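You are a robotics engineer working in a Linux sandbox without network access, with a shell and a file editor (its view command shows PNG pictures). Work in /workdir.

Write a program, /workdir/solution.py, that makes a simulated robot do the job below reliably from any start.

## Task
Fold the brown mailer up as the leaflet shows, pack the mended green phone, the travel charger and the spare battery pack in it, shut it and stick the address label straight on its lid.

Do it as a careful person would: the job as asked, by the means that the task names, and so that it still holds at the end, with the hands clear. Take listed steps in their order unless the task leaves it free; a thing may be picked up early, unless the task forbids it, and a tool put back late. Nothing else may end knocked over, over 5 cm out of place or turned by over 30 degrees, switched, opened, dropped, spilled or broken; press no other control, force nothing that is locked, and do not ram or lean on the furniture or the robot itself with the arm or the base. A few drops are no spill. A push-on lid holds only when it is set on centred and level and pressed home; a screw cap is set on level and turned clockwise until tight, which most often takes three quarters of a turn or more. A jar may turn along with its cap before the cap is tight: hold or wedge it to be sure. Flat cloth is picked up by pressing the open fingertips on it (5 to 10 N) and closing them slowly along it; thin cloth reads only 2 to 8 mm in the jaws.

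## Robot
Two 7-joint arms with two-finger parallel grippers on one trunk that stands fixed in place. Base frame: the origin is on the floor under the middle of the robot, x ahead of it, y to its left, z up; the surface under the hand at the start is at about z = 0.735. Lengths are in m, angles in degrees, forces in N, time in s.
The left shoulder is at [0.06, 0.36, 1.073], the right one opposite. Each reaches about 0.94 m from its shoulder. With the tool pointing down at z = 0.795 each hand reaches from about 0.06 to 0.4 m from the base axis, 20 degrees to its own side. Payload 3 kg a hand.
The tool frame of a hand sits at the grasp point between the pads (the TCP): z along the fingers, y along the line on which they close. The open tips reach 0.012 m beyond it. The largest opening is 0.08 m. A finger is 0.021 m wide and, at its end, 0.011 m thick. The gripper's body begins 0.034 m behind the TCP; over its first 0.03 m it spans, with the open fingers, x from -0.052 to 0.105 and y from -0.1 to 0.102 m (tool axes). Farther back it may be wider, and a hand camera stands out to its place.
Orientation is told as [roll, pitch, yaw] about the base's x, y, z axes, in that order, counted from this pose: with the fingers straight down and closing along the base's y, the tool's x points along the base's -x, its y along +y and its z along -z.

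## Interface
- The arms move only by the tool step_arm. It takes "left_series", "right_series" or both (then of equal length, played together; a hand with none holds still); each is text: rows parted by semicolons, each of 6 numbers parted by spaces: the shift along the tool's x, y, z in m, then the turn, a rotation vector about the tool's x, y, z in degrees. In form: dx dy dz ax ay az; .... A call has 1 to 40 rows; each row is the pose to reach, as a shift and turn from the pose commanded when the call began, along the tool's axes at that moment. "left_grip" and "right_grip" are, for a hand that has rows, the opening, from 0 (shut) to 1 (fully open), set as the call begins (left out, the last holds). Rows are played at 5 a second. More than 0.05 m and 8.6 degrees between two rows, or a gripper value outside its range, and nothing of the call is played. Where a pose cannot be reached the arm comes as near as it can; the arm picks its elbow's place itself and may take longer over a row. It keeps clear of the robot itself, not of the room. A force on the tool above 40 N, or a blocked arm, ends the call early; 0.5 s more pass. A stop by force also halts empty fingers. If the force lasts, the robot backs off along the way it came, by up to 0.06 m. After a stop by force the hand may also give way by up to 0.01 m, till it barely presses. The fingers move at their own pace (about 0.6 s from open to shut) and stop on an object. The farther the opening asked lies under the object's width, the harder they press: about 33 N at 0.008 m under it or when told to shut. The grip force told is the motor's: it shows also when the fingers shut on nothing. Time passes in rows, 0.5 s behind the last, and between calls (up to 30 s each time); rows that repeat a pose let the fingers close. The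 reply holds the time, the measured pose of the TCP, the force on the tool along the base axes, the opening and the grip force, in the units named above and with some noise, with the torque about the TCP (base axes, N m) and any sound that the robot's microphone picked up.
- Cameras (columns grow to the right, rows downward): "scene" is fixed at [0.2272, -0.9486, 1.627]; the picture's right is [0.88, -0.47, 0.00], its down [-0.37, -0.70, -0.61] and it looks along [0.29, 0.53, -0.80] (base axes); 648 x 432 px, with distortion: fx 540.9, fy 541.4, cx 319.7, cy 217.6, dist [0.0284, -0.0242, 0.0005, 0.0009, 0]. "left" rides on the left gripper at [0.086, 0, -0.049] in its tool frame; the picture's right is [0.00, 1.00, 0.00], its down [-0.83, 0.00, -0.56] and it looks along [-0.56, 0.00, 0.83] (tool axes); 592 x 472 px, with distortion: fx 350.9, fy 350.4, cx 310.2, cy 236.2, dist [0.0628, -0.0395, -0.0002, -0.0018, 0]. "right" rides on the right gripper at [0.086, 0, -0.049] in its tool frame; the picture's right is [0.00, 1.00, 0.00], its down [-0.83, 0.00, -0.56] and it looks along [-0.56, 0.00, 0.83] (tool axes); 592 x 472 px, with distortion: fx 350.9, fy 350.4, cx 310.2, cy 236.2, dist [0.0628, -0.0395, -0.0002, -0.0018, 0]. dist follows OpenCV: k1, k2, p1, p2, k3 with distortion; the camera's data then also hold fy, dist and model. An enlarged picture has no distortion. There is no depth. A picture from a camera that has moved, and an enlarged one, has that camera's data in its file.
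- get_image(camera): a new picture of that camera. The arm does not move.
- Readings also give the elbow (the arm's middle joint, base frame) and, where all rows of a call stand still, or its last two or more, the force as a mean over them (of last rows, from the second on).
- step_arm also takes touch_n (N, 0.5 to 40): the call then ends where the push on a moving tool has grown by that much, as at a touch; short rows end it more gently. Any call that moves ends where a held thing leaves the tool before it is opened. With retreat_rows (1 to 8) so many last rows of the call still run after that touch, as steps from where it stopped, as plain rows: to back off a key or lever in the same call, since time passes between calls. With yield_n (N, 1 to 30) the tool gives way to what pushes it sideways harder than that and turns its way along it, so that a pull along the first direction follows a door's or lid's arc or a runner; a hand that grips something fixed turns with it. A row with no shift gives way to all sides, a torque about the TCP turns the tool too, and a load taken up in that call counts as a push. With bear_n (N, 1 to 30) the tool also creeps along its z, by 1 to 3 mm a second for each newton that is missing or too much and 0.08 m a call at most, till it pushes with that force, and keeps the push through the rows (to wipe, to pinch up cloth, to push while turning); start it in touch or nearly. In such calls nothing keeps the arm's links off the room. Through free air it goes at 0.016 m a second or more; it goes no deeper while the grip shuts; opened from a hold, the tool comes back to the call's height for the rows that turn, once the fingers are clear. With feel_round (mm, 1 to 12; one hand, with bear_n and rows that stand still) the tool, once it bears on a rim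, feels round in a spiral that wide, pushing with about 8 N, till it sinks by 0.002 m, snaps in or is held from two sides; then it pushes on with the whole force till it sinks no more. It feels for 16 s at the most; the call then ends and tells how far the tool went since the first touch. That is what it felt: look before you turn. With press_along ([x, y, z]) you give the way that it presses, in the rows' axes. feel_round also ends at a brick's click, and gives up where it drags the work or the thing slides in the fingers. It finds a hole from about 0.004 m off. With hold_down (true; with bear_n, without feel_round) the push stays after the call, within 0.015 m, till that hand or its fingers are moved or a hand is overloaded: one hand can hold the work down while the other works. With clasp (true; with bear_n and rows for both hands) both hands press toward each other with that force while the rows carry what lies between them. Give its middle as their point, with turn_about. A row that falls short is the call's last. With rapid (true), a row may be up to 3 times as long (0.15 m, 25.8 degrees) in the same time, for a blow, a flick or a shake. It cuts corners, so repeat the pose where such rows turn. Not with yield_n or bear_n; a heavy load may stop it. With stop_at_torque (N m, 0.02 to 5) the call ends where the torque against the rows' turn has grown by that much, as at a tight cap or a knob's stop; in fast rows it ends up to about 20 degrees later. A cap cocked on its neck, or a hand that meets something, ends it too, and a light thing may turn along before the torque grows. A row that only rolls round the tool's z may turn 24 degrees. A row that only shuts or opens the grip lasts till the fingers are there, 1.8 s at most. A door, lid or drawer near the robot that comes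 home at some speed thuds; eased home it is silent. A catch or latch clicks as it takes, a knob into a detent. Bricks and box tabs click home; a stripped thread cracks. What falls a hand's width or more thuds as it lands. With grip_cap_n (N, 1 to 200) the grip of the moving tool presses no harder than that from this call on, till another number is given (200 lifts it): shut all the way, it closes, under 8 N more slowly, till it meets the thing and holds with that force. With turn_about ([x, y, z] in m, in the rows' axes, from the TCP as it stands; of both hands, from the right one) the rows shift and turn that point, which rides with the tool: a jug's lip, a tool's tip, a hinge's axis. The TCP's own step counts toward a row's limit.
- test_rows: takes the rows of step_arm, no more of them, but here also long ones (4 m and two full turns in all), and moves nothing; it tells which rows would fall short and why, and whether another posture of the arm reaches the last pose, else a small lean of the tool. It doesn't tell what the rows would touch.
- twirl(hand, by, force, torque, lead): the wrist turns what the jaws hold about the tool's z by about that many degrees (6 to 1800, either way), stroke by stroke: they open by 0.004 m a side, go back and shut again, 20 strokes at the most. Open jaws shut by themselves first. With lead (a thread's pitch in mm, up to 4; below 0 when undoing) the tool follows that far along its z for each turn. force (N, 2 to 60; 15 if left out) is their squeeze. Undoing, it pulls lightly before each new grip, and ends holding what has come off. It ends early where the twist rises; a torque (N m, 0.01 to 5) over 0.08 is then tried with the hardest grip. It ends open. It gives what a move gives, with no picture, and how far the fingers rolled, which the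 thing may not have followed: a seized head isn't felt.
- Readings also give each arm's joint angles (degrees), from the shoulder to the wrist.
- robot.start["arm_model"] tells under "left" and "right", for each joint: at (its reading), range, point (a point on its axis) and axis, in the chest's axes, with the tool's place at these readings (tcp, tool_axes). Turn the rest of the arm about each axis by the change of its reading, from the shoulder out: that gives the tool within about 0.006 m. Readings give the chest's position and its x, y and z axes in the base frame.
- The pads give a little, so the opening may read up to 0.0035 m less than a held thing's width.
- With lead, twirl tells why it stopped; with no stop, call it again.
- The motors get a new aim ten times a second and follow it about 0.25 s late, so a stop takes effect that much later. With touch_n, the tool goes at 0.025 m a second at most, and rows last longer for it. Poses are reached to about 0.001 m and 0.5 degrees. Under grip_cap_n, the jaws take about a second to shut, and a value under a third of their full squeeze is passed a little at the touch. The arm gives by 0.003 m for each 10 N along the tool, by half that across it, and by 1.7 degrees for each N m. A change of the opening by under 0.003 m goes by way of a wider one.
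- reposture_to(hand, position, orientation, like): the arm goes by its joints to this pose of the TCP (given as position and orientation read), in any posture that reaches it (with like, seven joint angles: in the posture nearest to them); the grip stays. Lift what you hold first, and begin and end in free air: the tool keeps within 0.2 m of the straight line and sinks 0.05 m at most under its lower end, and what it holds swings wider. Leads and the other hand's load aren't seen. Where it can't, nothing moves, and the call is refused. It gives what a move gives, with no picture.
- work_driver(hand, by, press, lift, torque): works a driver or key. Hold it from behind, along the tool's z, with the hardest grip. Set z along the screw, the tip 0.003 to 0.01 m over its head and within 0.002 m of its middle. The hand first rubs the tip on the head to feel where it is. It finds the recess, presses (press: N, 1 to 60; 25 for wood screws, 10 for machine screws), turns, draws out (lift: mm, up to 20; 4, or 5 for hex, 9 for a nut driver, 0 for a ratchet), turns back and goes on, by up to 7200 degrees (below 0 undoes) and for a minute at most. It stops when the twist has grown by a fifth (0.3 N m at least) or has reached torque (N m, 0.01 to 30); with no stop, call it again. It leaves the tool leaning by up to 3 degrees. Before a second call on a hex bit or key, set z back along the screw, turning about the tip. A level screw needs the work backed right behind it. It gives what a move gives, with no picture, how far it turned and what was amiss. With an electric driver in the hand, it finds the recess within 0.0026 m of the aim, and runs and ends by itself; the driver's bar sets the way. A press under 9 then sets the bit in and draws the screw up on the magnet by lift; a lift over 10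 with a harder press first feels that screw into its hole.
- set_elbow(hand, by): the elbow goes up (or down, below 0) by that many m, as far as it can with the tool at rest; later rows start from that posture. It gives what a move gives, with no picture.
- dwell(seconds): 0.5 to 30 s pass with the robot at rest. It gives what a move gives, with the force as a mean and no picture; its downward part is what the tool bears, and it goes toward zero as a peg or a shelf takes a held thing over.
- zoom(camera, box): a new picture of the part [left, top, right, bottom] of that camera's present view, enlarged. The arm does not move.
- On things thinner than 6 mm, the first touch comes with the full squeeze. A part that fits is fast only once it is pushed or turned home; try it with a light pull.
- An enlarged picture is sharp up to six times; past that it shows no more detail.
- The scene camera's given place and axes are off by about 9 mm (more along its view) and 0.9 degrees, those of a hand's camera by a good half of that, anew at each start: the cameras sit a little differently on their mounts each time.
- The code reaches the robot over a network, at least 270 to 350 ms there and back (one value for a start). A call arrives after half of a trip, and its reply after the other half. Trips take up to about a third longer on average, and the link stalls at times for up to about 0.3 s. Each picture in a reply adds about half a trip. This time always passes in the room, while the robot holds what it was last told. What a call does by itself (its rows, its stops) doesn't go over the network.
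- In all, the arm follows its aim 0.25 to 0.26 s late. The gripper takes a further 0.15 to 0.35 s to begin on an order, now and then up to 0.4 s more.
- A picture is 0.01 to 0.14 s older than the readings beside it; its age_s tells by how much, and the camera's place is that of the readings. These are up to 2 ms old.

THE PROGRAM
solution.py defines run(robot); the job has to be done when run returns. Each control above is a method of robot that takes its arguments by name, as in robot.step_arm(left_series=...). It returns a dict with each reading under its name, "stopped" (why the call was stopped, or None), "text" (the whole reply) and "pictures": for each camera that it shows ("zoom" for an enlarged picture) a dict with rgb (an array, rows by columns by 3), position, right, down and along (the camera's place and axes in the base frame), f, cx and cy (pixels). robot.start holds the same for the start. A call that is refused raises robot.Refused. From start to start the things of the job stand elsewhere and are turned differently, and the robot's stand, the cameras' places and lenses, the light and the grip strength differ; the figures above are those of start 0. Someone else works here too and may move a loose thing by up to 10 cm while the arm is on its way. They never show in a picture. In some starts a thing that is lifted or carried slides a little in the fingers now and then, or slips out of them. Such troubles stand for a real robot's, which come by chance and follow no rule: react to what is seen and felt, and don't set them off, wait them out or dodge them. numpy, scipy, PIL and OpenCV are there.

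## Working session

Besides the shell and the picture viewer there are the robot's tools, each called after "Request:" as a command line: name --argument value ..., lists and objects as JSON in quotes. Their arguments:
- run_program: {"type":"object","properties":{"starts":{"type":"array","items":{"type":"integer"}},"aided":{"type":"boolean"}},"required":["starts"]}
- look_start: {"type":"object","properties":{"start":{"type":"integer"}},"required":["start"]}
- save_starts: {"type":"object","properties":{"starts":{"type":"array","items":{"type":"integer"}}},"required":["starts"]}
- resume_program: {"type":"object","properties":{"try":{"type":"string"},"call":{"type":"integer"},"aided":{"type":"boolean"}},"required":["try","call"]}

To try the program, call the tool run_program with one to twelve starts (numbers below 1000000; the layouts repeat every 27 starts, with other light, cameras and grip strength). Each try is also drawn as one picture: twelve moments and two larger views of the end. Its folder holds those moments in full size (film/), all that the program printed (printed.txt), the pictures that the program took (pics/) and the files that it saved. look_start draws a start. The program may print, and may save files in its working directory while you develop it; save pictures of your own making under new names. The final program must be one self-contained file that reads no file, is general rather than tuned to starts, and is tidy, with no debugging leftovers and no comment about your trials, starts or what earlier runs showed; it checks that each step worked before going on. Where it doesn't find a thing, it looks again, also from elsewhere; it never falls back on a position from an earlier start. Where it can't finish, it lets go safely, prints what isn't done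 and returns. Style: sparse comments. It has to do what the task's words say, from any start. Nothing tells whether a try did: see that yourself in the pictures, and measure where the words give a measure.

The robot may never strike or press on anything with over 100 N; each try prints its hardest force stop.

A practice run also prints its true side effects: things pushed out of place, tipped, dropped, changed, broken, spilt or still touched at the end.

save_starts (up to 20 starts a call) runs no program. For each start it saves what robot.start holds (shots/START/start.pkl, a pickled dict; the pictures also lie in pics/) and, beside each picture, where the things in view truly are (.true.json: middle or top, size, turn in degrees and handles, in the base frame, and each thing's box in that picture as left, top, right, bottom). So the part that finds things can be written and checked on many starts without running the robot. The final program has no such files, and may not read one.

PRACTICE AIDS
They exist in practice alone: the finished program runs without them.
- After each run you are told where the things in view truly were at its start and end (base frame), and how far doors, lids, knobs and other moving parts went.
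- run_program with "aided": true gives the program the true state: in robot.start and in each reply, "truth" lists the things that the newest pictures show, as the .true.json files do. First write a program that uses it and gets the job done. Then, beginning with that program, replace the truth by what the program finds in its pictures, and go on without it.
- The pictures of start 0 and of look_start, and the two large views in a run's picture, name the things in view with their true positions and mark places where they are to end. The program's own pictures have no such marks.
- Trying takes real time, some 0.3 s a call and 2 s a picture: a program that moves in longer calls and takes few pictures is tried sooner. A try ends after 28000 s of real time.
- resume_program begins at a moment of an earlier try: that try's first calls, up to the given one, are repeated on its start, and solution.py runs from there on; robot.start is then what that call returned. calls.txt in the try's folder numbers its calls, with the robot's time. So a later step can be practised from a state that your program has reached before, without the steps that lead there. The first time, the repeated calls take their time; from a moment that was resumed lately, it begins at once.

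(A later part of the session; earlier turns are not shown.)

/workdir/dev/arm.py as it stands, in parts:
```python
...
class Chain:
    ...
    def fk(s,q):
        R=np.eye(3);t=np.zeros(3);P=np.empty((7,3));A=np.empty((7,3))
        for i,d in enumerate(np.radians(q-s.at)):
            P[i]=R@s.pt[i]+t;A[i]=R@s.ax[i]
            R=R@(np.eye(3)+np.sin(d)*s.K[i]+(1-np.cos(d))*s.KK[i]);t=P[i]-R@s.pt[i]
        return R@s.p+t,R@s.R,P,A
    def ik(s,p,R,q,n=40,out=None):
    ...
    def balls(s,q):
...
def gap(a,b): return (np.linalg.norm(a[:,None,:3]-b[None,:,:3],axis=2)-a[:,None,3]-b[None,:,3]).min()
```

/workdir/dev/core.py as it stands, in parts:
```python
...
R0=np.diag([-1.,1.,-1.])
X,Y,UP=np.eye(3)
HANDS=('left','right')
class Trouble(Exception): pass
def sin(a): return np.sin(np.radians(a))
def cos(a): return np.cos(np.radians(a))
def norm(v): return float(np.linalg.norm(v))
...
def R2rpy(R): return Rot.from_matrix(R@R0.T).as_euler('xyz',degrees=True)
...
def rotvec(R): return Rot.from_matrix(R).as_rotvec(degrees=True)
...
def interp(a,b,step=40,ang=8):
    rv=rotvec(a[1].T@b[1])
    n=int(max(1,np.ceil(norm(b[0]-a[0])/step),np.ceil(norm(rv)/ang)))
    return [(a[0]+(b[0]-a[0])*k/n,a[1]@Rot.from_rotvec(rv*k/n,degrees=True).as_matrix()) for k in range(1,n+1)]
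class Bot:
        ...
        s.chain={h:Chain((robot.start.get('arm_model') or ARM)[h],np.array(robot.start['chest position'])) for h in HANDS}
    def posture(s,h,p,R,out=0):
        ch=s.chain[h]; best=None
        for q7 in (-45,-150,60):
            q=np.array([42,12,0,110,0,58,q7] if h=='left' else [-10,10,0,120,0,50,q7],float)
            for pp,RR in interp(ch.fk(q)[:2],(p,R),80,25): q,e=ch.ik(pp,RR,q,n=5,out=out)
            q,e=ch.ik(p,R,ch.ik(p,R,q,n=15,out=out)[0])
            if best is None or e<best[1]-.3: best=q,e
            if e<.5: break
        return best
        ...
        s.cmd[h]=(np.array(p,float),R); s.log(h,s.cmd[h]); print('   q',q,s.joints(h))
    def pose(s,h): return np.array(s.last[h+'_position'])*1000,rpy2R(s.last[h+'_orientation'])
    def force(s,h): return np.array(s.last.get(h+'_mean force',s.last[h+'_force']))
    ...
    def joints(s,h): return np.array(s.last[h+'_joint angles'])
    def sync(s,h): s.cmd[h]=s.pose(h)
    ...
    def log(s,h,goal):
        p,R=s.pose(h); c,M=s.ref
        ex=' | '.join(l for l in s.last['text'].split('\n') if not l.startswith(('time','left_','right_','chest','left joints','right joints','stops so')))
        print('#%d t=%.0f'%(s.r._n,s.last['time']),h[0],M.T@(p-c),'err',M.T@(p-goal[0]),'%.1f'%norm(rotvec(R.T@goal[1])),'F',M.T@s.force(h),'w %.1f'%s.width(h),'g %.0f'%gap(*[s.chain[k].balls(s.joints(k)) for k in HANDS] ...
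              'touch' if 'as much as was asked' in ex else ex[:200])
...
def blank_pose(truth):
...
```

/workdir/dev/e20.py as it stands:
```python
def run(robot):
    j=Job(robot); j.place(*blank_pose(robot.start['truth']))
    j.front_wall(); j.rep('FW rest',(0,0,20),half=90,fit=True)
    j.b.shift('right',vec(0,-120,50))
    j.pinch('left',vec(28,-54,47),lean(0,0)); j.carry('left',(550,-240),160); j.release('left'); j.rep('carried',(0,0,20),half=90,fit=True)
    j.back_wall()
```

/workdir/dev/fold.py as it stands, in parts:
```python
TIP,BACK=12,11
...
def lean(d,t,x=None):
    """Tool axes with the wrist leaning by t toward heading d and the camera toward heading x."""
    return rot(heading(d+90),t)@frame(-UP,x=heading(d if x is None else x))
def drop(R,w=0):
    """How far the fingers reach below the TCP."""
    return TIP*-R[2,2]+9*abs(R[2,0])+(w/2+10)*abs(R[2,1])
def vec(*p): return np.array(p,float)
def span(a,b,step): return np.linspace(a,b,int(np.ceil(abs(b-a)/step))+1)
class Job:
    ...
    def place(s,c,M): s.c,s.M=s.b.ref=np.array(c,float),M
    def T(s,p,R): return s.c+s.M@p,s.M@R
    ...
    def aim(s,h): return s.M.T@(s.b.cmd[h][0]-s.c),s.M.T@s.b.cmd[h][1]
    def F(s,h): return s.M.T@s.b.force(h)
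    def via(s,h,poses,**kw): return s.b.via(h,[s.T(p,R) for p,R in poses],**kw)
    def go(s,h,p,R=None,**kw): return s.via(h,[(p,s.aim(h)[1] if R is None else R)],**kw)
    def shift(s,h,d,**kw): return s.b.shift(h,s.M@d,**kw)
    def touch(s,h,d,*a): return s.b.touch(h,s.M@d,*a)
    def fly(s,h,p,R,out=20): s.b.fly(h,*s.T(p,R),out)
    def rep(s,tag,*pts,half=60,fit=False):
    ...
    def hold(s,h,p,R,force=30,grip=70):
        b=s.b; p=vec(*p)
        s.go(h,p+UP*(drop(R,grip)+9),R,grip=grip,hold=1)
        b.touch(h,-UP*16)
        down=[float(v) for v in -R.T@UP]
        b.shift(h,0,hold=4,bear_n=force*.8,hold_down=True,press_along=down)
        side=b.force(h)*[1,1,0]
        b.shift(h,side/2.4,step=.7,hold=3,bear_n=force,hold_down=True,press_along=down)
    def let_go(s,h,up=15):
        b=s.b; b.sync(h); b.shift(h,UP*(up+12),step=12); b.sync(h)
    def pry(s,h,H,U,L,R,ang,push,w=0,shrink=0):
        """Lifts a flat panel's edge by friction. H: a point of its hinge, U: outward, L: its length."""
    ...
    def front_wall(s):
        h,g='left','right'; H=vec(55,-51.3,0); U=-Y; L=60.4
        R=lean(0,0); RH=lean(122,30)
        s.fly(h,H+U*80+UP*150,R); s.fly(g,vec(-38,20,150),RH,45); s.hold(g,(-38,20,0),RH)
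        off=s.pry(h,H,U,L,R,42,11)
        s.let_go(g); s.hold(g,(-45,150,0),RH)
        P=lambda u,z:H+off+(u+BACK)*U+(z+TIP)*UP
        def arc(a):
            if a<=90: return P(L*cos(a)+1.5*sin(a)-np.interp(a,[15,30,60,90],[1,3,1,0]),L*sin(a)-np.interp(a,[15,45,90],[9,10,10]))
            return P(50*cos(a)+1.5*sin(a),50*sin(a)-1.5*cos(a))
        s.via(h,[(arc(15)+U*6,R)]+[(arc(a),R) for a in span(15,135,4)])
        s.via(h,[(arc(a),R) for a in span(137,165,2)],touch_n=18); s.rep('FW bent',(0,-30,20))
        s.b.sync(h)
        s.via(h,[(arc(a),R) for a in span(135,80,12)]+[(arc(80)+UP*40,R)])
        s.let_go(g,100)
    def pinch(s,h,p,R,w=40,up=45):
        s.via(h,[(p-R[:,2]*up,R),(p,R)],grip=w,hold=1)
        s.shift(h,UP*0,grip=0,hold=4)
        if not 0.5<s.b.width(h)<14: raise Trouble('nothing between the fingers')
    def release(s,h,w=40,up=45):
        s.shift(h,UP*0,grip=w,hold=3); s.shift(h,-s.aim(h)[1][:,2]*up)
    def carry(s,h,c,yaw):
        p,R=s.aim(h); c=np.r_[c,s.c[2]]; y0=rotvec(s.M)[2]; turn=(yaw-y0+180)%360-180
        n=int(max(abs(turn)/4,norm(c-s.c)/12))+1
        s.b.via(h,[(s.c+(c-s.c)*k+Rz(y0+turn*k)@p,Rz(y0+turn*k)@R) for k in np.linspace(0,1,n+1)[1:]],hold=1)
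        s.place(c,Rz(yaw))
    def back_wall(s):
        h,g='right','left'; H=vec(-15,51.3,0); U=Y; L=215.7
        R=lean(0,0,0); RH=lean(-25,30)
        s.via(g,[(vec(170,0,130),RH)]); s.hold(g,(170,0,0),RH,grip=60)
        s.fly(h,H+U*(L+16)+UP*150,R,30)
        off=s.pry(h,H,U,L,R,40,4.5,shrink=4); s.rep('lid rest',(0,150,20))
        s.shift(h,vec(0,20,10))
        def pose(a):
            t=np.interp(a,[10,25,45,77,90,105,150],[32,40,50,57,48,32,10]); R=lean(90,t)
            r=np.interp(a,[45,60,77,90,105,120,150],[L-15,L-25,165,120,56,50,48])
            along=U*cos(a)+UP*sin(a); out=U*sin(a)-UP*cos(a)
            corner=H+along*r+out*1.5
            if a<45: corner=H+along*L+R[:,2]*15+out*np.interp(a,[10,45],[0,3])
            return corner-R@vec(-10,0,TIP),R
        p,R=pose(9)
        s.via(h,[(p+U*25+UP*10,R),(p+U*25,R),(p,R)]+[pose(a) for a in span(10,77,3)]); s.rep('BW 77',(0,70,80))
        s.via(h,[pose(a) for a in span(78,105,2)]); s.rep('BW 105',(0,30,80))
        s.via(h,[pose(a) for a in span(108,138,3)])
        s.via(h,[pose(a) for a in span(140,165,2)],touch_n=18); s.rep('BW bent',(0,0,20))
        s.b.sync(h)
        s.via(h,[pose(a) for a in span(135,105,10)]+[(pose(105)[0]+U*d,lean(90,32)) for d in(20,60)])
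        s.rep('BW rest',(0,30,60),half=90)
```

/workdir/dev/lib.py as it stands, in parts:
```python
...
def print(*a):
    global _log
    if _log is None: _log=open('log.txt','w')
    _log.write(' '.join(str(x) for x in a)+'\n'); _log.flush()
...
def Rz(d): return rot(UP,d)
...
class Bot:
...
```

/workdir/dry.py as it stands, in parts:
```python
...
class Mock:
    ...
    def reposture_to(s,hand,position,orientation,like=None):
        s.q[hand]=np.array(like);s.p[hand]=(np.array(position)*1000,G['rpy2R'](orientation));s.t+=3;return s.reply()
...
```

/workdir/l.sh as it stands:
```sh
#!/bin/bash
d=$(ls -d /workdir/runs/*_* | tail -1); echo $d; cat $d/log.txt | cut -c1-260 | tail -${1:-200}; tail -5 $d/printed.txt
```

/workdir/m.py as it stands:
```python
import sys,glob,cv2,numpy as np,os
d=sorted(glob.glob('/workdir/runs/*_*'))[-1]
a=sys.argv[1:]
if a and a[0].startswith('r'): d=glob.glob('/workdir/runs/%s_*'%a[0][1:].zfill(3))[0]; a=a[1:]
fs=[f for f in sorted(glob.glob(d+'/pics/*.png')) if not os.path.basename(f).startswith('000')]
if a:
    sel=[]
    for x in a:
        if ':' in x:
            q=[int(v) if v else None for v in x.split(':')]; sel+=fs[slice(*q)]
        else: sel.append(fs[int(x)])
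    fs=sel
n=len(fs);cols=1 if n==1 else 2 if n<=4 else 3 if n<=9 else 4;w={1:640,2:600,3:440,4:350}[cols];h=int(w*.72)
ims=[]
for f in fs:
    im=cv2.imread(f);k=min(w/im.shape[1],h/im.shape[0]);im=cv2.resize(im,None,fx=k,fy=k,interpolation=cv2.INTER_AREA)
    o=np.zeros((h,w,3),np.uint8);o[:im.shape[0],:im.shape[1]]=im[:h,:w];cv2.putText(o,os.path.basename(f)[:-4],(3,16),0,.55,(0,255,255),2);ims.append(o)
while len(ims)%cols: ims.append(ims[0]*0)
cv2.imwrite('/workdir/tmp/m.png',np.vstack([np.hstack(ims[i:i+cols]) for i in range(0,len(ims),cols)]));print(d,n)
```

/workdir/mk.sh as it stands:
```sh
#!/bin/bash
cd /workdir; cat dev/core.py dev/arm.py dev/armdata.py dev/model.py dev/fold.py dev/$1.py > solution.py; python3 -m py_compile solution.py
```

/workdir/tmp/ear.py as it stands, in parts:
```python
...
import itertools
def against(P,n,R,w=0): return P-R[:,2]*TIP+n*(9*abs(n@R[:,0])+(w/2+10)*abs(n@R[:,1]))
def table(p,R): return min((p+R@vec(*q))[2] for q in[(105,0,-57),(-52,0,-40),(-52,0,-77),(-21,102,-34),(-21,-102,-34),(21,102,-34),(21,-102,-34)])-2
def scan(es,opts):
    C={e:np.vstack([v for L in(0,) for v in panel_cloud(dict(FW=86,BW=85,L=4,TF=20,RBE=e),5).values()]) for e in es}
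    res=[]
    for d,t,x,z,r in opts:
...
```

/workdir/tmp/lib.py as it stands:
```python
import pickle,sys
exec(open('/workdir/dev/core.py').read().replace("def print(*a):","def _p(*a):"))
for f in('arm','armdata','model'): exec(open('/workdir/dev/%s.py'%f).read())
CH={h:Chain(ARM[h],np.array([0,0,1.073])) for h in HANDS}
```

```bash
cd /workdir && python3 - <<'E'
s=open('dev/fold.py').read()
s=s.replace("def vec(*p)","""def against(P,n,R,w=0):
    \"\"\"The TCP at which a fingertip touches the point P of a face whose outward normal is n.\"\"\"
    q=np.tanh(6*R.T@n)
    return P-R@[-9*q[0],-(w/2+10)*q[1],TIP]
def vec(*p)""")
s=s.replace("s.via(h,[(arc(a),R) for a in span(137,165,2)],touch_n=18)","s.via(h,[(arc(a),R) for a in span(137,175,2)],touch_n=30)")
s=s.replace("s.via(h,[pose(a) for a in span(140,165,2)],touch_n=18)","s.via(h,[pose(a) for a in span(140,175,2)],touch_n=30)")
s=s.replace("off=s.pry(h,H,U,L,R,40,4.5,shrink=4); s.rep('lid rest',(0,150,20))\n        s.shift(h,vec(0,20,10))","off=s.pry(h,H+U*160.9,U,54.8,R,48,10); s.rep('flap rest',(0,200,20))\n        s.shift(h,vec(0,15,10))")
i=s.index("        def pose(a):\n            t=np.interp(a,[10,25"); j=s.index("        s.via(h,[pose(a) for a in span(78,105,2)])")
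s=s[:i]+'''        def pose(a):
            t=np.interp(a,[3,10,25,45,77,90,105,150],[28,32,40,50,57,48,32,10]); R=lean(90,t)
            r=np.interp(a,[5,15,30,45,60,77,90,105,120,150],[L-12,L-16,L-18,L-24,L-38,165,120,56,50,48])
            along=U*cos(a)+UP*sin(a); out=U*sin(a)-UP*cos(a)
            return H+along*r+out*1.5-R@vec(-10,0,TIP),R
        p,R=pose(3.5); p[2]=drop(R)+.5
        s.via(h,[(p+U*22+UP*10,R),(p+U*22,R),(p,R)]+[pose(a) for a in span(5,20,1.5)]); s.rep('BW 20',(0,130,20),half=90)
        s.via(h,[pose(a) for a in span(22,77,3)]); s.rep('BW 77',(0,70,80))
'''+s[j:]
s+='''    def turn_box(s,h,x,c,yaw,out=20):
        R=lean(-90,8,180); p=vec(x,-51.3,0)+R[:,2]*-48
        s.fly(h,p+UP*110,R,out); s.pinch(h,p,R,up=40); s.carry(h,c,yaw); s.release(h); s.shift(h,vec(0,-20,70))
    def ears(s,g):
        h='right'; out=90-90*g
        def at(k,e,R,r,z):
            a=vec(g*cos(e),-k*sin(e),0); n=vec(g*sin(e),k*cos(e),0)
            return against(vec(g*90,k*(51.3+z*.07),z)+a*r+n*1.5,n,R),R
        R=lean(out,62,out+180); p=at(1,-12,R,38,34)[0]
        s.fly(h,p+vec(g*50,0,70),R,30)
        s.via(h,[(p+X*g*30,R),(p,R)]+[at(1,e,R,38,34) for e in span(-12,92,7)],grip=0); s.rep('back ear 90',(g*90,30,30),half=45)
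        s.via(h,[at(1,e,R,38,34) for e in (70,50,35)]+[(at(1,35,R,38,34)[0]+X*g*30,R)])
        R=lean(-90,35); p=at(1,35,R,36,30)[0]
        s.via(h,[(s.aim(h)[0]+vec(g*20,0,50),s.aim(h)[1]),(p+vec(g*40,0,60),R),(p+vec(g*30,0,0),R),(p,R)]); s.rep('back ear rest',(g*90,30,30),half=45)
        s.via(h,[at(1,e,R,36,30) for e in span(35,163,7)]); s.rep('back ear bent',(g*90,30,30),half=45)
        s.via(h,[at(1,e,R,36,30) for e in span(150,85,12)]+[(at(1,80,R,36,30)[0]+vec(0,-15,50),R)]); s.rep('back ear rest',(g*90,30,30),half=45)
        R=lean(0,0,-90); p=at(-1,-15,R,36,22)[0]
        s.via(h,[(p+UP*60,R),(p,R)]+[at(-1,e,R,34,22) for e in span(-15,165,7)]); s.rep('front ear bent',(g*90,-30,30),half=45)
        s.via(h,[at(-1,e,R,34,22) for e in span(150,85,12)]+[(at(-1,80,R,34,22)[0]+UP*60,R)]); s.rep('front ear rest',(g*90,-30,30),half=45)
    def side(s,g):
        h='right'; U=X*g; H=vec(g*93.2,-22,0); L=126.2; R=lean(0,0,-90)
        s.go(h,H+U*(L+16)+UP*80,R)
        off=s.pry(h,H,U,L,R,40,8,shrink=1)
        P=lambda u,z,w=0:H+off+(u+BACK+w/2)*U+(z+TIP)*UP
        def arc(a): return P(L*cos(a)+1.5*sin(a)-np.interp(a,[5,15,60,90],[1,3,2,0]),L*sin(a)-np.interp(a,[5,15,45,70,90],[9,10,10,15,24]))
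        s.via(h,[(arc(7)+U*6,R)]+[(arc(a),R) for a in span(7,90,2.5)]); s.rep('side up',(g*90,0,50))
        def over(f,w):
            u=-3.3-42*sin(f)+5.5*cos(f); z=61+42*cos(f)+5.5*sin(f)
            return P(u,z,w)
        s.via(h,[(over(f,0),R) for f in span(5,45,5)]); s.rep('side 45',(g*90,0,50))
        for w in(20,40,60): s.go(h,over(45,w),grip=w,hold=1)
        s.via(h,[(over(f,60),R) for f in span(50,95,5)]); s.rep('side 95',(g*90,0,50))
        mid=lambda w,z:H+off+U*(2.5-w/2)+UP*(z+TIP)
        for w,z in((52,53),(44,45),(44,30),(36,22),(28,20),(20,20),(14,20)):
            s.go(h,mid(w,z),grip=w,hold=1,step=4)
            if z<46 and w!=20: s.rep('side w%d'%w,(g*90,0,30),half=45)
        s.go(h,mid(11,20),grip=0,hold=5); s.rep('side shut',(g*90,0,30),half=45)
        s.shift(h,UP*0,grip=24,hold=2); s.shift(h,UP*80); s.rep('side rest',(g*90,0,30),(0,0,30),half=60)
'''
s=s.replace("    def back_wall(s):\n","    def back_wall(s):\n")
open('dev/fold.py','w').write(s)
open('dev/e21.py','w').write('''def run(robot):
    j=Job(robot); j.place(*blank_pose(robot.start['truth']))
    j.front_wall(); j.rep('FW rest',(0,0,20),half=90,fit=True)
    j.b.shift('right',vec(0,-120,50))
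    j.pinch('left',vec(28,-54,47),lean(0,0)); j.carry('left',(550,-240),160); j.release('left'); j.rep('carried',(0,0,20),half=90,fit=True)
    j.back_wall()
    j.let_go('left',60); j.b.go('left',vec(400,50,1000),R0)
    j.shift('right',vec(0,30,200))
    j.turn_box('right',-35,(530,-310),90); j.rep('turned',(0,0,20),half=90,fit=True)
    g=-1; RH=lean(90+90*g,30,90-90*g)
    j.fly('left',vec(-g*168,0,120),RH); j.hold('left',(-g*168,0,0),RH,grip=60)
    j.ears(g); j.side(g)
''')
E
./mk.sh e21; python3 dry.py 7
```

```text
!! call 66 ['right'] ik 34 gap -26 [array([ 63.3,  97. , -82.8, 116.9,  71.5, 107.1, 117. ])]
!! call 67 ['right'] ik 64 gap -29 [array([ 69.1,  97. , -82.5, 118. ,  73.9, 109.7, 117. ])]
!! call 68 ['right'] ik 64 gap -29 [array([ 61.8,  97. , -89.7, 111.7,  68.7, 114.2, 117. ])]
!! call 69 ['right'] ik 53 gap -24 [array([ 77.1,  97. , -79.5, 131.1, 105.6,  88.3, 117. ])]
!! call 70 ['right'] ik 57 gap -7 [array([ 73.1,  67. , -79. , 131.5,  82.8,  66.8, 117. ])]
!! call 71 ['right'] ik 30 gap 21 [array([ 56.4,  85. , -82. , 125. ,  90.5,  80.6, 111.7])]
!! call 72 ['right'] ik 0 gap 21 [array([ 54.9,  88.1, -74.7, 122.7,  96.8,  76.2, 111.6])]
!! call 73 ['right'] ik 0 gap 18 [array([ 54.6,  88.6, -73.9, 122.3,  97.5,  75.7, 111.5])]
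!! call 74 ['right'] ik 0 gap 14 [array([ 55.9,  88.3, -73.8, 122.9,  97.6,  75.5, 112.3])]
!! call 75 ['right'] ik 0 gap 14 [array([ 55.9,  88.3, -73.8, 122.9,  97.6,  75.5, 112.3])]
!! call 76 ['right'] ik 0 gap 14 [array([ 62.4,  83.9, -82.4, 127.6,  89.8,  80.3, 115.2])]
!! call 77 ['right'] ik 0 gap 28 [array([ 62.6,  83.8, -82.6, 127.7,  89.6,  80.4, 115.3])]
!! call 78 ['right'] ik 0 gap 25 [array([ 54.7,  87.6, -75.4, 122.9,  96. ,  76.5, 111.4])]
!! call 79 ['right'] ik 54 gap -3 [array([ 78.3,  93.5, -89.8, 132. ,  95. ,  92.3, 117. ])]
!! call 80 ['right'] ik 67 gap 10 [array([ 81.8,  93.5, -89. , 133.2,  96.9,  91.9, 117. ])]
!! call 81 ['right'] ik 61 gap 10 [array([ 80.6,  93.5, -89. , 132.9,  96.6,  91.8, 117. ])]
!! call 82 ['right'] ik 57 gap 9 [array([ 79.5,  93.5, -89. , 132.5,  96.2,  91.7, 117. ])]
!! call 83 ['right'] ik 52 gap 9 [array([ 78.2,  93.5, -88.9, 132.1,  95.9,  91.6, 117. ])]
!! call 84 ['right'] ik 68 gap 8 [array([ 79.8,  85.7, -83.5, 132.2,  96.3,  81.5, 117. ])]
!! call 85 ['right'] ik 72 gap 15 [array([ 81. ,  82.7, -81.4, 132.9,  97.2,  77.7, 117. ])]
!! call 86 ['right'] ik 67 gap 17 [array([ 78.6,  82.7, -78.9, 133.3,  98.2,  76.7, 117. ])]
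!! call 87 ['right'] ik 74 gap 17 [array([ 78.7,  79. , -77.3, 132. ,  97.5,  71.8, 117. ])]
!! call 88 ['right'] ik 65 gap 18 [array([ 76.9,  79. , -75.4, 131.9,  98.1,  70.8, 117. ])]
!! call 89 ['right'] ik 59 gap 17 [array([ 76.6,  79. , -75.4, 131.5,  97.9,  70.6, 117. ])]
!! call 90 ['right'] ik 62 gap 18 [array([ 76.6,  79. , -75.8, 131.1,  97.5,  70.7, 117. ])]
!! call 91 ['right'] ik 63 gap 18 [array([ 76.4,  79. , -76. , 130.9,  97.3,  70.8, 117. ])]
!! call 92 ['right'] ik 63 gap 18 [array([ 76.4,  79. , -76.1, 130.8,  97.2,  70.8, 117. ])]
!! call 93 ['right'] ik 63 gap 18 [array([ 76.4,  79. , -76.1, 130.8,  97.2,  70.8, 117. ])]
!! call 94 ['right'] ik 75 gap 27 [array([ 78.2,  86.1, -87. , 133.7,  92.6,  85.8, 117. ])]
dry ok gap -29 94 calls 254 s
```

```bash
cd /workdir && cat > tmp/scan.py <<'E'
exec(open('/workdir/tmp/lib.py').read()); exec(open('/workdir/dev/fold.py').read())
class B: chain=CH
def post(h,p,R,out): return Bot.posture(B,h,p,R,out)
print(CH['right'].lim.T)
def keys(g):
    out=90-90*g; A=lean(out,62,out+180); Bb=lean(-90,35); V=lean(0,0,-90)
    return [(vec(g*140,70,40),A),(vec(g*102,23,40),A),(vec(g*130,30,40),Bb),(vec(g*56,25,40),Bb),(vec(g*56,-28,34),V),(vec(g*235,-22,12),V),(vec(g*70,-22,110),V)]
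def margin(h,q): return np.min(np.minimum(q-CH[h].lim[:,0],CH[h].lim[:,1]-q))
for g,yaws in((1,(-120,-105,-90,-75,-60,-45)),(-1,(30,45,60,75,105,120,135,150))):
  for yaw in yaws:
    c=vec(540,-320,738.5); M=Rz(yaw); RH=lean(90+90*g,30,90-90*g)
    ql,el=post('left',c+M@vec(-g*168,0,16),M@RH,20); bl=CH['left'].balls(ql); row=[]
    for p,R in keys(g):
        q,e=post('right',c+M@p,M@R,25); row.append('%3.0f/%3.0f/%3.0f'%(e,margin('right',q),gap(bl,CH['right'].balls(q))))
    print(g,yaw,'L %.0f/%.0f |'%(el,margin('left',ql)),' '.join(row))
E
python3 tmp/scan.py
```

```text
[[-164.  -99. -164.    6. -164.  -33. -209.]
 [ 164.   99.  164.  174.  164.  179.  119.]]
1 -120 L 0/29 |   0/ 43/233   0/ 36/187   0/  2/122   0/  3/ 50   0/ 31/ 51   0/ 25/228   0/ 26/ 76
1 -105 L 0/26 |   0/ 52/233   0/ 46/187   0/  2/122   0/  2/ 50   0/ 32/ 51   0/ 34/228   0/ 29/ 76
1 -90 L 0/16 |   0/ 46/233   0/ 51/187   0/  3/122   0/  2/ 50   0/ 35/ 51   0/ 44/228   0/ 32/ 76
1 -75 L 0/24 |   0/ 38/233   0/ 46/187   0/  5/122   0/  2/ 50   0/ 37/ 51   0/ 54/228   0/ 35/ 76
1 -60 L 0/39 |   0/ 29/233   0/ 39/187   0/ 20/122   0/  2/ 50   0/ 40/ 51   0/ 51/210   0/ 39/ 76
1 -45 L 0/48 |   7/ 13/198   0/ 32/187   0/ 39/122   0/ 27/ 50   0/ 43/ 51   0/ 47/192   0/ 42/ 76
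-1 30 L 97/14 |   0/  2/195   0/  2/168   0/ 26/124   0/ 36/ 78   0/ 34/ 89   0/ 16/223   0/ 27/103
-1 45 L 34/14 |   0/ 15/225   0/ 23/186   0/ 34/128   0/ 42/ 61   0/ 36/ 66   0/ 23/232   0/ 30/ 87
-1 60 L 0/29 |   0/ 22/233   0/ 29/187   0/ 42/122   0/ 48/ 50   0/ 39/ 51   0/ 31/228   0/ 33/ 76
-1 75 L 0/26 |   0/ 32/233   0/ 38/187   0/ 51/122   0/ 53/ 50   0/ 42/ 51   0/ 41/228   0/ 36/ 76
-1 105 L 0/24 |   0/ 50/233   0/ 49/187   0/ 33/122   0/ 38/ 50   0/ 47/ 51   0/ 26/222   0/ 41/ 76
-1 120 L 0/39 |   0/ 43/233   0/ 43/187   0/ 23/122   0/ 30/ 50   0/ 34/ 51   0/ 10/200   0/ 27/ 76
-1 135 L 0/48 |   0/ 34/233   0/ 36/187   0/  2/ 53   0/  2/ 26   0/  2/ 51   0/  2/190   0/  2/ 76
-1 150 L 0/48 |   0/ 20/176   0/ 28/187   0/  2/ 43   0/  2/ 37   0/  2/ 51   0/  2/184   0/  2/ 76
```

```bash
cd /workdir && python3 - <<'E'
s=open('dev/core.py').read()
i=s.index("    def posture(s,h"); j=s.index("    def pose(s,h)")
s=s[:i]+'''    def posture(s,h,path,other=None):
        """Joint angles at the first pose from which the arm follows the path with the most room."""
        ch=s.chain[h]; found=[]; now=s.joints(h)
        if other is None: other=s.chain[OTHER[h]].balls(s.joints(OTHER[h]))
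        fine=[w for a,b in zip(path,path[1:]) for w in interp(a,b,60,15)]
        for q7 in (-45,-150,60):
            q0=np.array([42,12,0,110,0,58,q7] if h=='left' else [-10,10,0,120,0,50,q7],float)
            for w in interp(ch.fk(q0)[:2],path[0],80,25): q0,e=ch.ik(*w,q0,n=5,out=20)
            for out in (20,0,40):
                q=ch.ik(*path[0],ch.ik(*path[0],q0,n=15,out=out)[0])[0]
                if any(norm(q-f[1])<8 for f in found): continue
                score=99; r=q
                for w in [path[0]]+fine:
                    r,e=ch.ik(*w,r,n=10)
                    room=np.minimum(r-ch.lim[:,0],ch.lim[:,1]-r).min()
                    score=min(score,min(room,20)-10*max(0,e-.5),gap(ch.balls(r),other)-35)
                found.append((score-.004*np.abs(q-now).sum(),q))
        return max(found,key=lambda f:f[0])
    def fly(s,h,path):
        score,q=s.posture(h,path); p,R=path[0]
        if score<-25: raise Trouble('out of reach')
        s.last=s.r.reposture_to(hand=h,position=[float(v)/1000 for v in p],orientation=[float(v) for v in R2rpy(R)],like=[float(v) for v in q])
        s.cmd[h]=(np.array(p,float),R); s.log(h,s.cmd[h]); print('   q %.0f'%score,q,s.joints(h))
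'''+s[j:]
s=s.replace("HANDS=('left','right')","HANDS=('left','right')\nOTHER=dict(left='right',right='left')")
open('dev/core.py','w').write(s)
s=open('dev/fold.py').read()
s=s.replace("def fly(s,h,p,R,out=20): s.b.fly(h,*s.T(p,R),out)","def fly(s,h,p,R,*ahead): s.b.fly(h,[s.T(*w) for w in((p,R),)+ahead])")
s=s.replace("s.fly(h,H+U*80+UP*150,R); s.fly(g,vec(-38,20,150),RH,45)","s.fly(h,H+U*80+UP*150,R,(H+U*80,R),(H-U*30+UP*40,R)); s.fly(g,vec(-38,20,150),RH,(vec(-38,20,15),RH))")
s=s.replace("s.fly(h,H+U*(L+16)+UP*150,R,30)","s.fly(h,H+U*(L+16)+UP*150,R,(H+U*(L+16),R),(H+vec(0,40,160),lean(90,57)),(H+vec(0,-25,40),lean(90,10)))")
s=s.replace("def turn_box(s,h,x,c,yaw,out=20):","def turn_box(s,h,x,c,yaw):")
s=s.replace("s.fly(h,p+UP*110,R,out); s.pinch","s.b.fly(h,[s.T(p+UP*110,R)]+s.carried(p,R,c,yaw)[::6]); s.pinch")
i=s.index("    def carry(s,h"); j=s.index("    def back_wall")
s=s[:i]+'''    def carried(s,p,R,c,yaw):
        c=np.r_[c,s.c[2]]; y0=rotvec(s.M)[2]; turn=(yaw-y0+180)%360-180
        n=int(max(abs(turn)/4,norm(c-s.c)/12))+1
        return [(s.c+(c-s.c)*k+Rz(y0+turn*k)@p,Rz(y0+turn*k)@R) for k in np.linspace(0,1,n+1)]
    def carry(s,h,c,yaw):
        s.b.via(h,s.carried(*s.aim(h),c,yaw)[1:],hold=1); s.place(np.r_[c,s.c[2]],Rz(yaw))
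'''+s[j:]
s=s.replace("s.fly(h,p+vec(g*50,0,70),R,30)","s.fly(h,p+vec(g*50,0,70),R,(p,R),(vec(g*130,30,40),lean(-90,35)),(vec(g*56,25,40),lean(-90,35)),(vec(g*235,-22,12),lean(0,0,-90)))")
open('dev/fold.py','w').write(s)
E
./mk.sh e21; time python3 dry.py 7; grep ' q ' tmp/log.txt
```

```text
   q 20 [42.9 48.5  0.3 72.2 -0.3 59.3 -5.2] [42.9 48.5  0.3 72.2 -0.3 59.3 -5.2]
   q 19 [-68.6  22.   66.4 142.1  23.1  24.2 -99.3] [-68.6  22.   66.4 142.1  23.1  24.2 -99.3]
   q 13 [-93.5   1.3  72.8 150.   -2.4  29.7   1.4] [-93.5   1.3  72.8 150.   -2.4  29.7   1.4]
   q 19 [ -43.2   43.8   67.8  115.8  -53.1   64.3 -107.9] [ -43.2   43.8   67.8  115.8  -53.1   64.3 -107.9]
   q 19 [ 46.2  34.7   0.1 106.7  53.1  25.6  90. ] [ 46.2  34.7   0.1 106.7  53.1  25.6  90. ]Traceback (most recent call last):
  File "/workdir/dry.py", line 48, in <module>
    m=Mock();G['run'](m);print('dry ok gap %.0f'%m.ming,m._n,'calls',round(m.t),'s')
             ~~~~~~~~^^^
  File "<string>", line 403, in run
  File "<string>", line 363, in ears
  File "<string>", line 267, in fly
  File "<string>", line 60, in fly
Trouble: out of reach

real	0m6.070s
user	0m5.911s
sys	0m0.176s
```

```bash
cd /workdir && python3 - <<'E'
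s=open('dev/fold.py').read()
s=s.replace("s.fly(h,p+vec(g*50,0,70),R,(p,R),(vec(g*130,30,40),lean(-90,35)),(vec(g*56,25,40),lean(-90,35)),(vec(g*235,-22,12),lean(0,0,-90)))","s.fly(h,vec(g*250,20,140),R,(p,R),at(1,92,R,38,34))")
s=s.replace("""        s.via(h,[(s.aim(h)[0]+vec(g*20,0,50),s.aim(h)[1]),(p+vec(g*40,0,60),R),(p+vec(g*30,0,0),R),(p,R)]);""","""        s.go(h,vec(g*260,0,140)); s.fly(h,vec(g*260,0,140),R,(p,R),(vec(g*56,25,40),R),(vec(g*56,-28,34),lean(0,0,-90)),(vec(g*235,-22,12),lean(0,0,-90)))
        s.via(h,[(p+vec(g*50,0,50),R),(p+vec(g*30,0,0),R),(p,R)]);""")
open('dev/fold.py','w').write(s)
E
./mk.sh e21; time python3 dry.py 7; grep ' q ' tmp/log.txt
```

```text
dry ok gap 54 96 calls 256 s
   q 20 [42.9 48.5  0.3 72.2 -0.3 59.3 -5.2] [42.9 48.5  0.3 72.2 -0.3 59.3 -5.2]
   q 19 [-68.6  22.   66.4 142.1  23.1  24.2 -99.3] [-68.6  22.   66.4 142.1  23.1  24.2 -99.3]
   q 13 [-93.5   1.3  72.8 150.   -2.4  29.7   1.4] [-93.5   1.3  72.8 150.   -2.4  29.7   1.4]
   q 19 [ -43.2   43.8   67.8  115.8  -53.1   64.3 -107.9] [ -43.2   43.8   67.8  115.8  -53.1   64.3 -107.9]
   q 19 [ 46.2  34.7   0.1 106.7  53.1  25.6  90. ] [ 46.2  34.7   0.1 106.7  53.1  25.6  90. ]
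   q 19 [-71.7  37.   34.4 112.5  27.1  79.3  38.7] [-71.7  37.   34.4 112.5  27.1  79.3  38.7]
   q 13 [ -52.7   34.5   36.9  105.6  -28.3   83.8 -181.8] [ -52.7   34.5   36.9  105.6  -28.3   83.8 -181.8]
real	0m7.632s
user	0m7.579s
sys	0m0.090s
```

Request:
run_program --starts '[7]' --aided true

```text
start 7: the program crashed; ended at 180 s after 79 calls; force stops 1, the hardest at 40 N; side effects: pk box front is still touched; picture: runs/052_start7/film.png
truly, at the start (base frame, m): brown mailer middle [0.547, -0.282, 0.738], turned 132.0 degrees; mended green phone middle [0.558, -0.632, 0.743], turned 1.0 degrees; brown mailer inside top [0.544, -0.285, 0.74], turned 132.0 degrees; travel charger middle [0.399, -0.657, 0.745], turned 134.0 degrees; spare battery pack middle [0.644, -0.739, 0.743], turned 92.0 degrees; address label middle [0.466, 0.021, 0.81], turned -95.0 degrees; brown mailer right front ear middle [0.533, -0.145, 0.738], turned to -0.0 degrees (shut 90.0, open 0.0); label feeder middle [0.509, 0.017, 0.772], turned -95.0 degrees; brown mailer front wall middle [0.608, -0.228, 0.738], turned to 0.0 degrees (shut 90.0, open 0.0); brown mailer left lid wing middle [0.495, -0.468, 0.738], turned to 0.0 degrees (shut 90.0, open 0.0); brown mailer right outer wall middle [0.465, -0.189, 0.738], turned to -0.0 degrees (shut 90.0, open 0.0); brown mailer tuck flap middle [0.368, -0.441, 0.738], turned to -0.0 degrees (shut 90.0, open 0.0); brown mailer right wall top middle [0.442, -0.164, 0.738], turned to -0.0 degrees (shut 90.0, open 0.0); brown mailer lid middle [0.425, -0.39, 0.738], turned to -0.0 degrees (shut 90.0, open 0.0); brown mailer right inner wall middle [0.421, -0.139, 0.738], turned to -0.0 degrees (shut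 90.0, open 0.0); brown mailer left back ear middle [0.561, -0.42, 0.738], turned to 0.0 degrees (shut 90.0, open 0.0)
truly, at the end (base frame, m): brown mailer middle [0.555, -0.207, 0.739], turned 162.0 degrees; mended green phone middle [0.558, -0.632, 0.743], turned 1.0 degrees; brown mailer inside top [0.554, -0.21, 0.74], turned 162.0 degrees; travel charger middle [0.399, -0.657, 0.745], turned 134.0 degrees; spare battery pack middle [0.644, -0.739, 0.743], turned 92.0 degrees; address label middle [0.466, 0.021, 0.81], turned -95.0 degrees; brown mailer front wall middle [0.569, -0.164, 0.768], turned to 103.6 degrees (shut 90.0, open 0.0); brown mailer left front ear middle [0.677, -0.196, 0.768], turned to -8.7 degrees (shut 90.0, open 0.0); brown mailer left outer wall middle [0.673, -0.245, 0.739], turned to 0.2 degrees (shut 90.0, open 0.0); brown mailer back wall middle [0.53, -0.285, 0.739], turned to -0.0 degrees (shut 90.0, open 0.0); brown mailer left wall top middle [0.706, -0.255, 0.739], turned to -0.1 degrees (shut 90.0, open 0.0); brown mailer left back ear middle [0.637, -0.318, 0.739], turned to 0.2 degrees (shut 90.0, open 0.0); brown mailer right front ear middle [0.464, -0.126, 0.768], turned to -8.7 degrees (shut 90.0, open 0.0); brown mailer left inner wall middle [0.737, -0.266, 0.739], turned to -0.2 degrees (shut 90.0, open 0.0); brown mailer right outer wall middle [0.437, -0.168, 0.739], turned to 0.3 degrees (shut 90.0, open 0.0); brown mailer right back ear middle [0.424, -0.249, 0.739], turned to 0.2 degrees (shut 90.0, open 0.0)
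truly, parts that move: brown mailer right front ear turns from 90 (shut) to 0 (open) degrees: -0 at the start, -24.1 to -0 on the way, -8.7 at the end; brown mailer front wall turns from 90 (shut) to 0 (open) degrees: 0 at the start, 0 to 146.7 on the way, 103.6 at the end; brown mailer left lid wing turns from 90 (shut) to 0 (open) degrees: 0 at the start, 0 to 0.5 on the way, 0.5 at the end; brown mailer right outer wall turns from 90 (shut) to 0 (open) degrees: -0 at the start, -0 to 0.4 on the way, 0.3 at the end; brown mailer tuck flap turns from 90 (shut) to 0 (open) degrees: -0 at the start, -0 to 1.6 on the way, 1.1 at the end; brown mailer right wall top turns from 90 (shut) to 0 (open) degrees: -0 at the start, -0.6 to 0.5 on the way, 0.5 at the end; brown mailer lid turns from 90 (shut) to 0 (open) degrees: -0 at the start, -0 to 5.9 on the way, -0 at the end; brown mailer right inner wall turns from 90 (shut) to 0 (open) degrees: -0 at the start, -0 to 0.7 on the way, 0 at the end
Traceback (most recent call last):
  File "solution.py", line 401, in run
    j.turn_box('right',-35,(530,-310),90); j.rep('turned',(0,0,20),half=90,fit=True)
    ~~~~~~~~~~^^^^^^^^^^^^^^^^^^^^^^^^^^^
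  File "solution.py", line 356, in turn_box
    s.b.fly(h,[s.T(p+UP*110,R)]+s.carried(p,R,c,yaw)[::6]); s.pinch(h,p,R,up=40); s.carry(h,c,yaw); s.release(h); s.shift(h,vec(0,-20,70))
                                                            ~~~~~~~^^^^^^^^^^^^^
  File "solution.py", line 324, in pinch
    if not 0.5<s.b.width(h)<14: raise Trouble('nothing between the fingers')
                                ^^^^^^^^^^^^^^^^^^^^^^^^^^^^^^^^^^^^^^^^^^^^
<run_path>.Trouble: nothing between the fingers
```

```bash
cd /workdir && ./l.sh | cut -c1-200 | tail -n +24 && python3 m.py
```

```text
#22 t=51 l [ 54.7 -28.   51. ] err [-0.1 -0.1  2.6] 0.3 F [ 1.  -0.6  4. ] w 0.0 g 91 
#23 t=56 l [ 54.1 -20.2  39.4] err [-0.8 -7.7 21.5] 0.5 F [ 5.1 -5.1  7. ] w 0.0 g 85 touch
>> FW bent FW=147 RFE=-24 ([0.546, -0.283, 0.739], 132.0, 0)
#25 t=58 l [ 53.5 -71.8  97.8] err [-1.3  2.1 -3.7] 0.2 F [-0.6 -0.  -1.1] w 0.0 g 128 
#26 t=61 r [-44.6 152.4 118.4] err [  1.7   1.2 -10.2] 0.2 F [ 0.8  0.2 -0.6] w 69.9 g 119 
>> FW rest FW=83 LFE=-9 RFE=-9 ([0.546, -0.283, 0.739], 132.0, 0)
#28 t=64 r [-133.8  233.5  168.1] err [-0.5  1.7 -0.3] 0.1 F [ 0.   0.5 -0.4] w 69.9 g 245 
#29 t=65 l [ 27.  -51.   41.2] err [-1.   3.  -5.8] 0.3 F [-0.4  0.3  0.2] w 40.0 g 224 
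#30 t=68 l [ 26.8 -51.   41.4] err [-1.2  3.  -5.6] 0.3 F [ 0.1  0.1 -0.1] w 2.8 g 225 
#31 t=70 l [ 77.8 -64.1  42.6] err [-1.7  1.4 -4.4] 0.3 F [ 0.2 -0.7 -0.1] w 2.8 g 252 
#32 t=72 l [ 27.3 -51.8  42.5] err [-0.7  2.2 -4.5] 0.2 F [-0.  -0.1 -0.2] w 39.4 g 252 
#33 t=74 l [ 29.9 -51.9  88.8] err [ 1.9  2.1 -3.2] 0.2 F [ 0.  -0.3 -0.1] w 39.4 g 238 
>> carried FW=83 LFE=-9 RFE=-9 ([0.549, -0.24, 0.739], 160.0, 0)
#35 t=76 l [171.2   2.  126.7] err [ 1.2  2.  -3.3] 0.2 F [-1.1 -0.7  0. ] w 39.4 g 286 
#36 t=78 l [169.5   2.4  20.5] err [-0.5  2.4 -3.4] 0.3 F [-0.6 -0.9  0.3] w 59.5 g 312 
#37 t=80 l [170.6   2.1  17.2] err [0.6 2.1 9.3] 0.3 F [-0.3 -0.1 -0.2] w 59.5 g 314 touch
#38 t=82 l [170.5   2.1  16.6] err [ 0.5  2.1 -0.6] 0.4 F [ 4.8 -5.1 19.4] w 59.3 g 314 
#39 t=85 l [170.6   2.2  16.6] err [-1.4  4.3  0. ] 0.9 F [ 1.7 -2.9 29.4] w 59.3 g 316 
#40 t=89 r [-14.1 283.2 150.2] err [0.9 0.2 0.2] 0.1 F [ 0.1  0.4 -0.5] w 69.9 g 249 
   q 13 [-100.2    1.5   79.4  150.1   -3.    29.6    1.8] [-93.1   1.1  72.4 150.   -2.1  29.8   1.1]
#41 t=91 r [-14.5 281.   13.8] err [ 0.5  0.  -1.2] 0.2 F [-0.1  0.6 -0.2] w 0.0 g 215 
#42 t=93 r [-14.9 280.7  10.6] err [ 0.1 -0.3  7.6] 0.2 F [1.  0.2 2.5] w 0.0 g 215 touch
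#43 t=95 r [-14.8 280.6  10.6] err [ 0.2 13.6  0. ] 0.2 F [-0.7  0.7  1.9] w 0.0 g 215 touch
#44 t=96 r [-14.8 280.5  10.6] err [ 0.2 -0.1  0. ] 0.2 F [-1.6 -0.1  2. ] w 0.0 g 215 
#45 t=98 r [-14.7 277.4  10.5] err [ 0.3  0.8 -0.1] 0.2 F [-0.   2.3  2.7] w 0.0 g 213 
#46 t=100 r [-14.9 276.5  10.6] err [0.1 3.7 0. ] 0.6 F [-0.6 10.3  2.4] w 0.0 g 212 
#47 t=106 r [-14.4 255.3  49.7] err [ 0.6  0.6 -1.6] 0.3 F [ 0.3  0.1 -0.3] w 0.0 g 203 
>> pried False FW=83 RFE=-9 TF=1 ([0.55, -0.238, 0.739], 160.0, 0)
#49 t=109 r [-14.  294.1  15.1] err [ 0.8 -0.2 -2.5] 0.2 F [-0.3  0.5  0.2] w 0.0 g 221 
#50 t=110 r [-15.  281.6  15. ] err [0.  0.6 0. ] 0.2 F [ 0.  -0.3 -0.2] w 0.0 g 215 
#51 t=112 r [-14.4 281.4  10.4] err [0.6 0.4 7.4] 0.2 F [ 1.5 -0.1  2.3] w 0.0 g 213 touch
#52 t=114 r [-14.7 277.4  10.8] err [ 0.3 10.4  0.4] 0.2 F [0.4 0.6 1. ] w 13.9 g 211 stopped in row 6 (right hand): the force on the tool passed its limit at 40 N (the readings are from after the sto
#53 t=116 r [-14.6 276.7  10.5] err [ 0.1 -0.7 -0.3] 0.0 F [ 0.1 -0.6  0.5] w 0.1 g 211 
#54 t=118 r [-14.8 272.9  10.4] err [-0.1 -0.5 -0.4] 0.0 F [0.3 0.  0.2] w 0.0 g 209 
#55 t=120 r [-14.7 270.   10.5] err [ 0.   0.6 -0.3] 0.1 F [-0.3  3.4  2.9] w 0.0 g 207 
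#56 t=122 r [-15.4 267.2  10.6] err [-0.7  1.  -0.2] 0.1 F [-0.4  3.7  1. ] w 0.0 g 206 
#57 t=125 r [-15.  263.2  10.7] err [-0.3  0.2 -0.1] 0.1 F [-0.7  3.1  0.1] w 0.0 g 203 
#58 t=127 r [-14.6 258.5  10.8] err [ 0.1 -1.   0. ] 0.1 F [-0.6  2.6 -0.1] w 0.0 g 201 
#59 t=132 r [-15.6 241.4  50.9] err [-0.9 -0.  -0.6] 0.2 F [-1.7  3.   0.2] w 0.0 g 196 
>> pried True BW=6 L=6 RFE=-9 TF=2 ([0.555, -0.208, 0.739], 162.0, 0)
#61 t=135 r [-15.1 291.   17.7] err [-0.5  0.5  0.1] 0.2 F [-0.4 -0.4  0.2] w 0.0 g 220 
>> flap rest FW=82 RFE=-9 TF=1 ([0.555, -0.207, 0.739], 162.0, 0)
#63 t=137 r [-15.3 306.2  27.4] err [-0.7  0.7 -0.2] 0.1 F [ 0.8  0.1 -0.1] w 0.0 g 232 
#64 t=143 r [-14.3 253.1  68.8] err [ 0.7 -0.9 -1.3] 0.3 F [-0.1 -0.7 -0.5] w 0.0 g 236 
>> BW 20 RFE=-9 TF=1 ([0.555, -0.207, 0.739], 162.0, 0)
#66 t=148 r [-15.9 103.2 158. ] err [-0.9 -2.2 -0.6] 0.2 F [ 0.2 -0.  -0.6] w 0.0 g 158 
>> BW 77 FW=82 RFE=-9 ([0.555, -0.207, 0.739], 162.0, 0)
#68 t=153 r [-14.6  52.2  58.7] err [ 0.4 -0.9 -0.7] 0.2 F [0.1 0.4 0.6] w 0.0 g 80 
>> BW 105 FW=82 RFE=-9 ([0.555, -0.207, 0.739], 162.0, 0)
#70 t=156 r [-14.8  28.7  42.6] err [ 0.2 -0.3  0. ] 0.3 F [-0.1 -0.4 -0.3] w 0.0 g 61 
#71 t=161 r [-15.3  15.   15.8] err [-0.3 -0.6  0. ] 0.2 F [-0.5  0.9 -0.1] w 0.0 g 56 
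>> BW bent FW=82 RFE=-9 ([0.555, -0.207, 0.739], 162.0, 0)
#73 t=164 r [-14.4 112.8  56.8] err [ 0.6 -0.3 -2.6] 0.2 F [ 0.4  0.4 -0.4] w 0.0 g 125 
>> BW rest RFE=-9 TF=1 ([0.555, -0.207, 0.738], 162.0, 0)
#75 t=167 l [169.4   2.5  88.1] err [-0.8  0.5 -0.9] 0.1 F [-0.   0.4  0.4] w 59.6 g 132 
#76 t=170 l [ 241.  -222.5  261.7] err [ 1.4 -1.4  0.2] 0.1 F [-0.1 -0.5  0.8] w 59.6 g 306 
#77 t=172 r [-15.8 145.  258.5] err [-0.8  1.9 -0.9] 0.2 F [0.5 0.6 1.1] w 0.0 g 309 
#78 t=176 r [-34.7 -58.2 157.3] err [ 0.3 -0.2 -0.2] 0.3 F [0.5 0.2 0.4] w 0.0 g 116 
   q 19 [ -43.3   43.8   67.9  115.9  -53.1   64.2 -107.8] [ -43.6   44.4   68.5  115.9  -53.9   64.8 -107.4]
#79 t=177 r [-35.2 -62.3  57. ] err [-0.2 -4.3  9.5] 1.5 F [ 0.3 -5.5 16.8] w 40.1 g 130 
#80 t=180 r [-35.8 -57.3  53.7] err [-0.8  0.6  6.2] 0.6 F [-0.6  1.5 18.9] w 0.0 g 132 
                                                            ~~~~~~~^^^^^^^^^^^^^
  File "solution.py", line 324, in pinch
    if not 0.5<s.b.width(h)<14: raise Trouble('nothing between the fingers')
                                ^^^^^^^^^^^^^^^^^^^^^^^^^^^^^^^^^^^^^^^^^^^^
<run_path>.Trouble: nothing between the fingers
/workdir/runs/052_start7 12
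```

```bash
cd /workdir && cat > dev/e22.py <<'E'
def run(robot):
    j=s=Job(robot); j.place(*blank_pose(robot.start['truth']))
    RH=lean(-25,30); h='right'; R=lean(0,0,0); U=Y; L=54.8
    s.fly('left',vec(170,0,130),RH,(vec(170,0,15),RH)); s.hold('left',(170,0,0),RH,grip=60)
    s.fly(h,vec(-15,285,130),R,(vec(-15,285,10),R))
    for x,push,dz in((-15,10,0),(-15,6,0),(30,10,0),(30,6,.5),(-15,10,.5),(0,4,.5),(0,8,1.),(0,8,-.5)):
        H=vec(x,212.2,0); P=lambda u,z:H+(u+BACK)*U+(z+TIP)*UP
        s.via(h,[(P(L+5,15),R),(P(L+4,3),R)],grip=0,hold=1); s.b.sync(h)
        s.touch(h,-UP*12); z0=s.at(h)[2]
        s.shift(h,UP*(1+s.F(h)[2]/3),hold=2)
        s.touch(h,-U*14,2.5,1)
        s.shift(h,UP*(z0+dz-s.at(h)[2]),hold=2)
        for i in range(4):
            d=push-s.F(h)@U
            if d<.15*push: break
            s.shift(h,-U*min(d/2.6,4),step=1,hold=2)
        p0=s.aim(h)[0]; a0=s.at(h); f0=s.F(h)
        arc=lambda a:U*(L*cos(a)-L)+UP*L*sin(a)
        out=[]
        for A in((.7,1.8),(3.6,5.4),(7.5,10,12)):
            s.via(h,[(p0+arc(a),R) for a in A],hold=2); out.append((s.at(h)-a0,s.F(h)))
        print('>> trial',x,push,dz,a0,f0,'|',*['%s %s;'%o for o in out])
        s.rep('',(0,200,0),half=50)
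        s.via(h,[(p0+arc(6)+U*3,R),(p0+arc(3)+U*10,R)])
E
./mk.sh e22; python3 dry.py 7
```

```text
dry ok gap 184 79 calls 155 s
```

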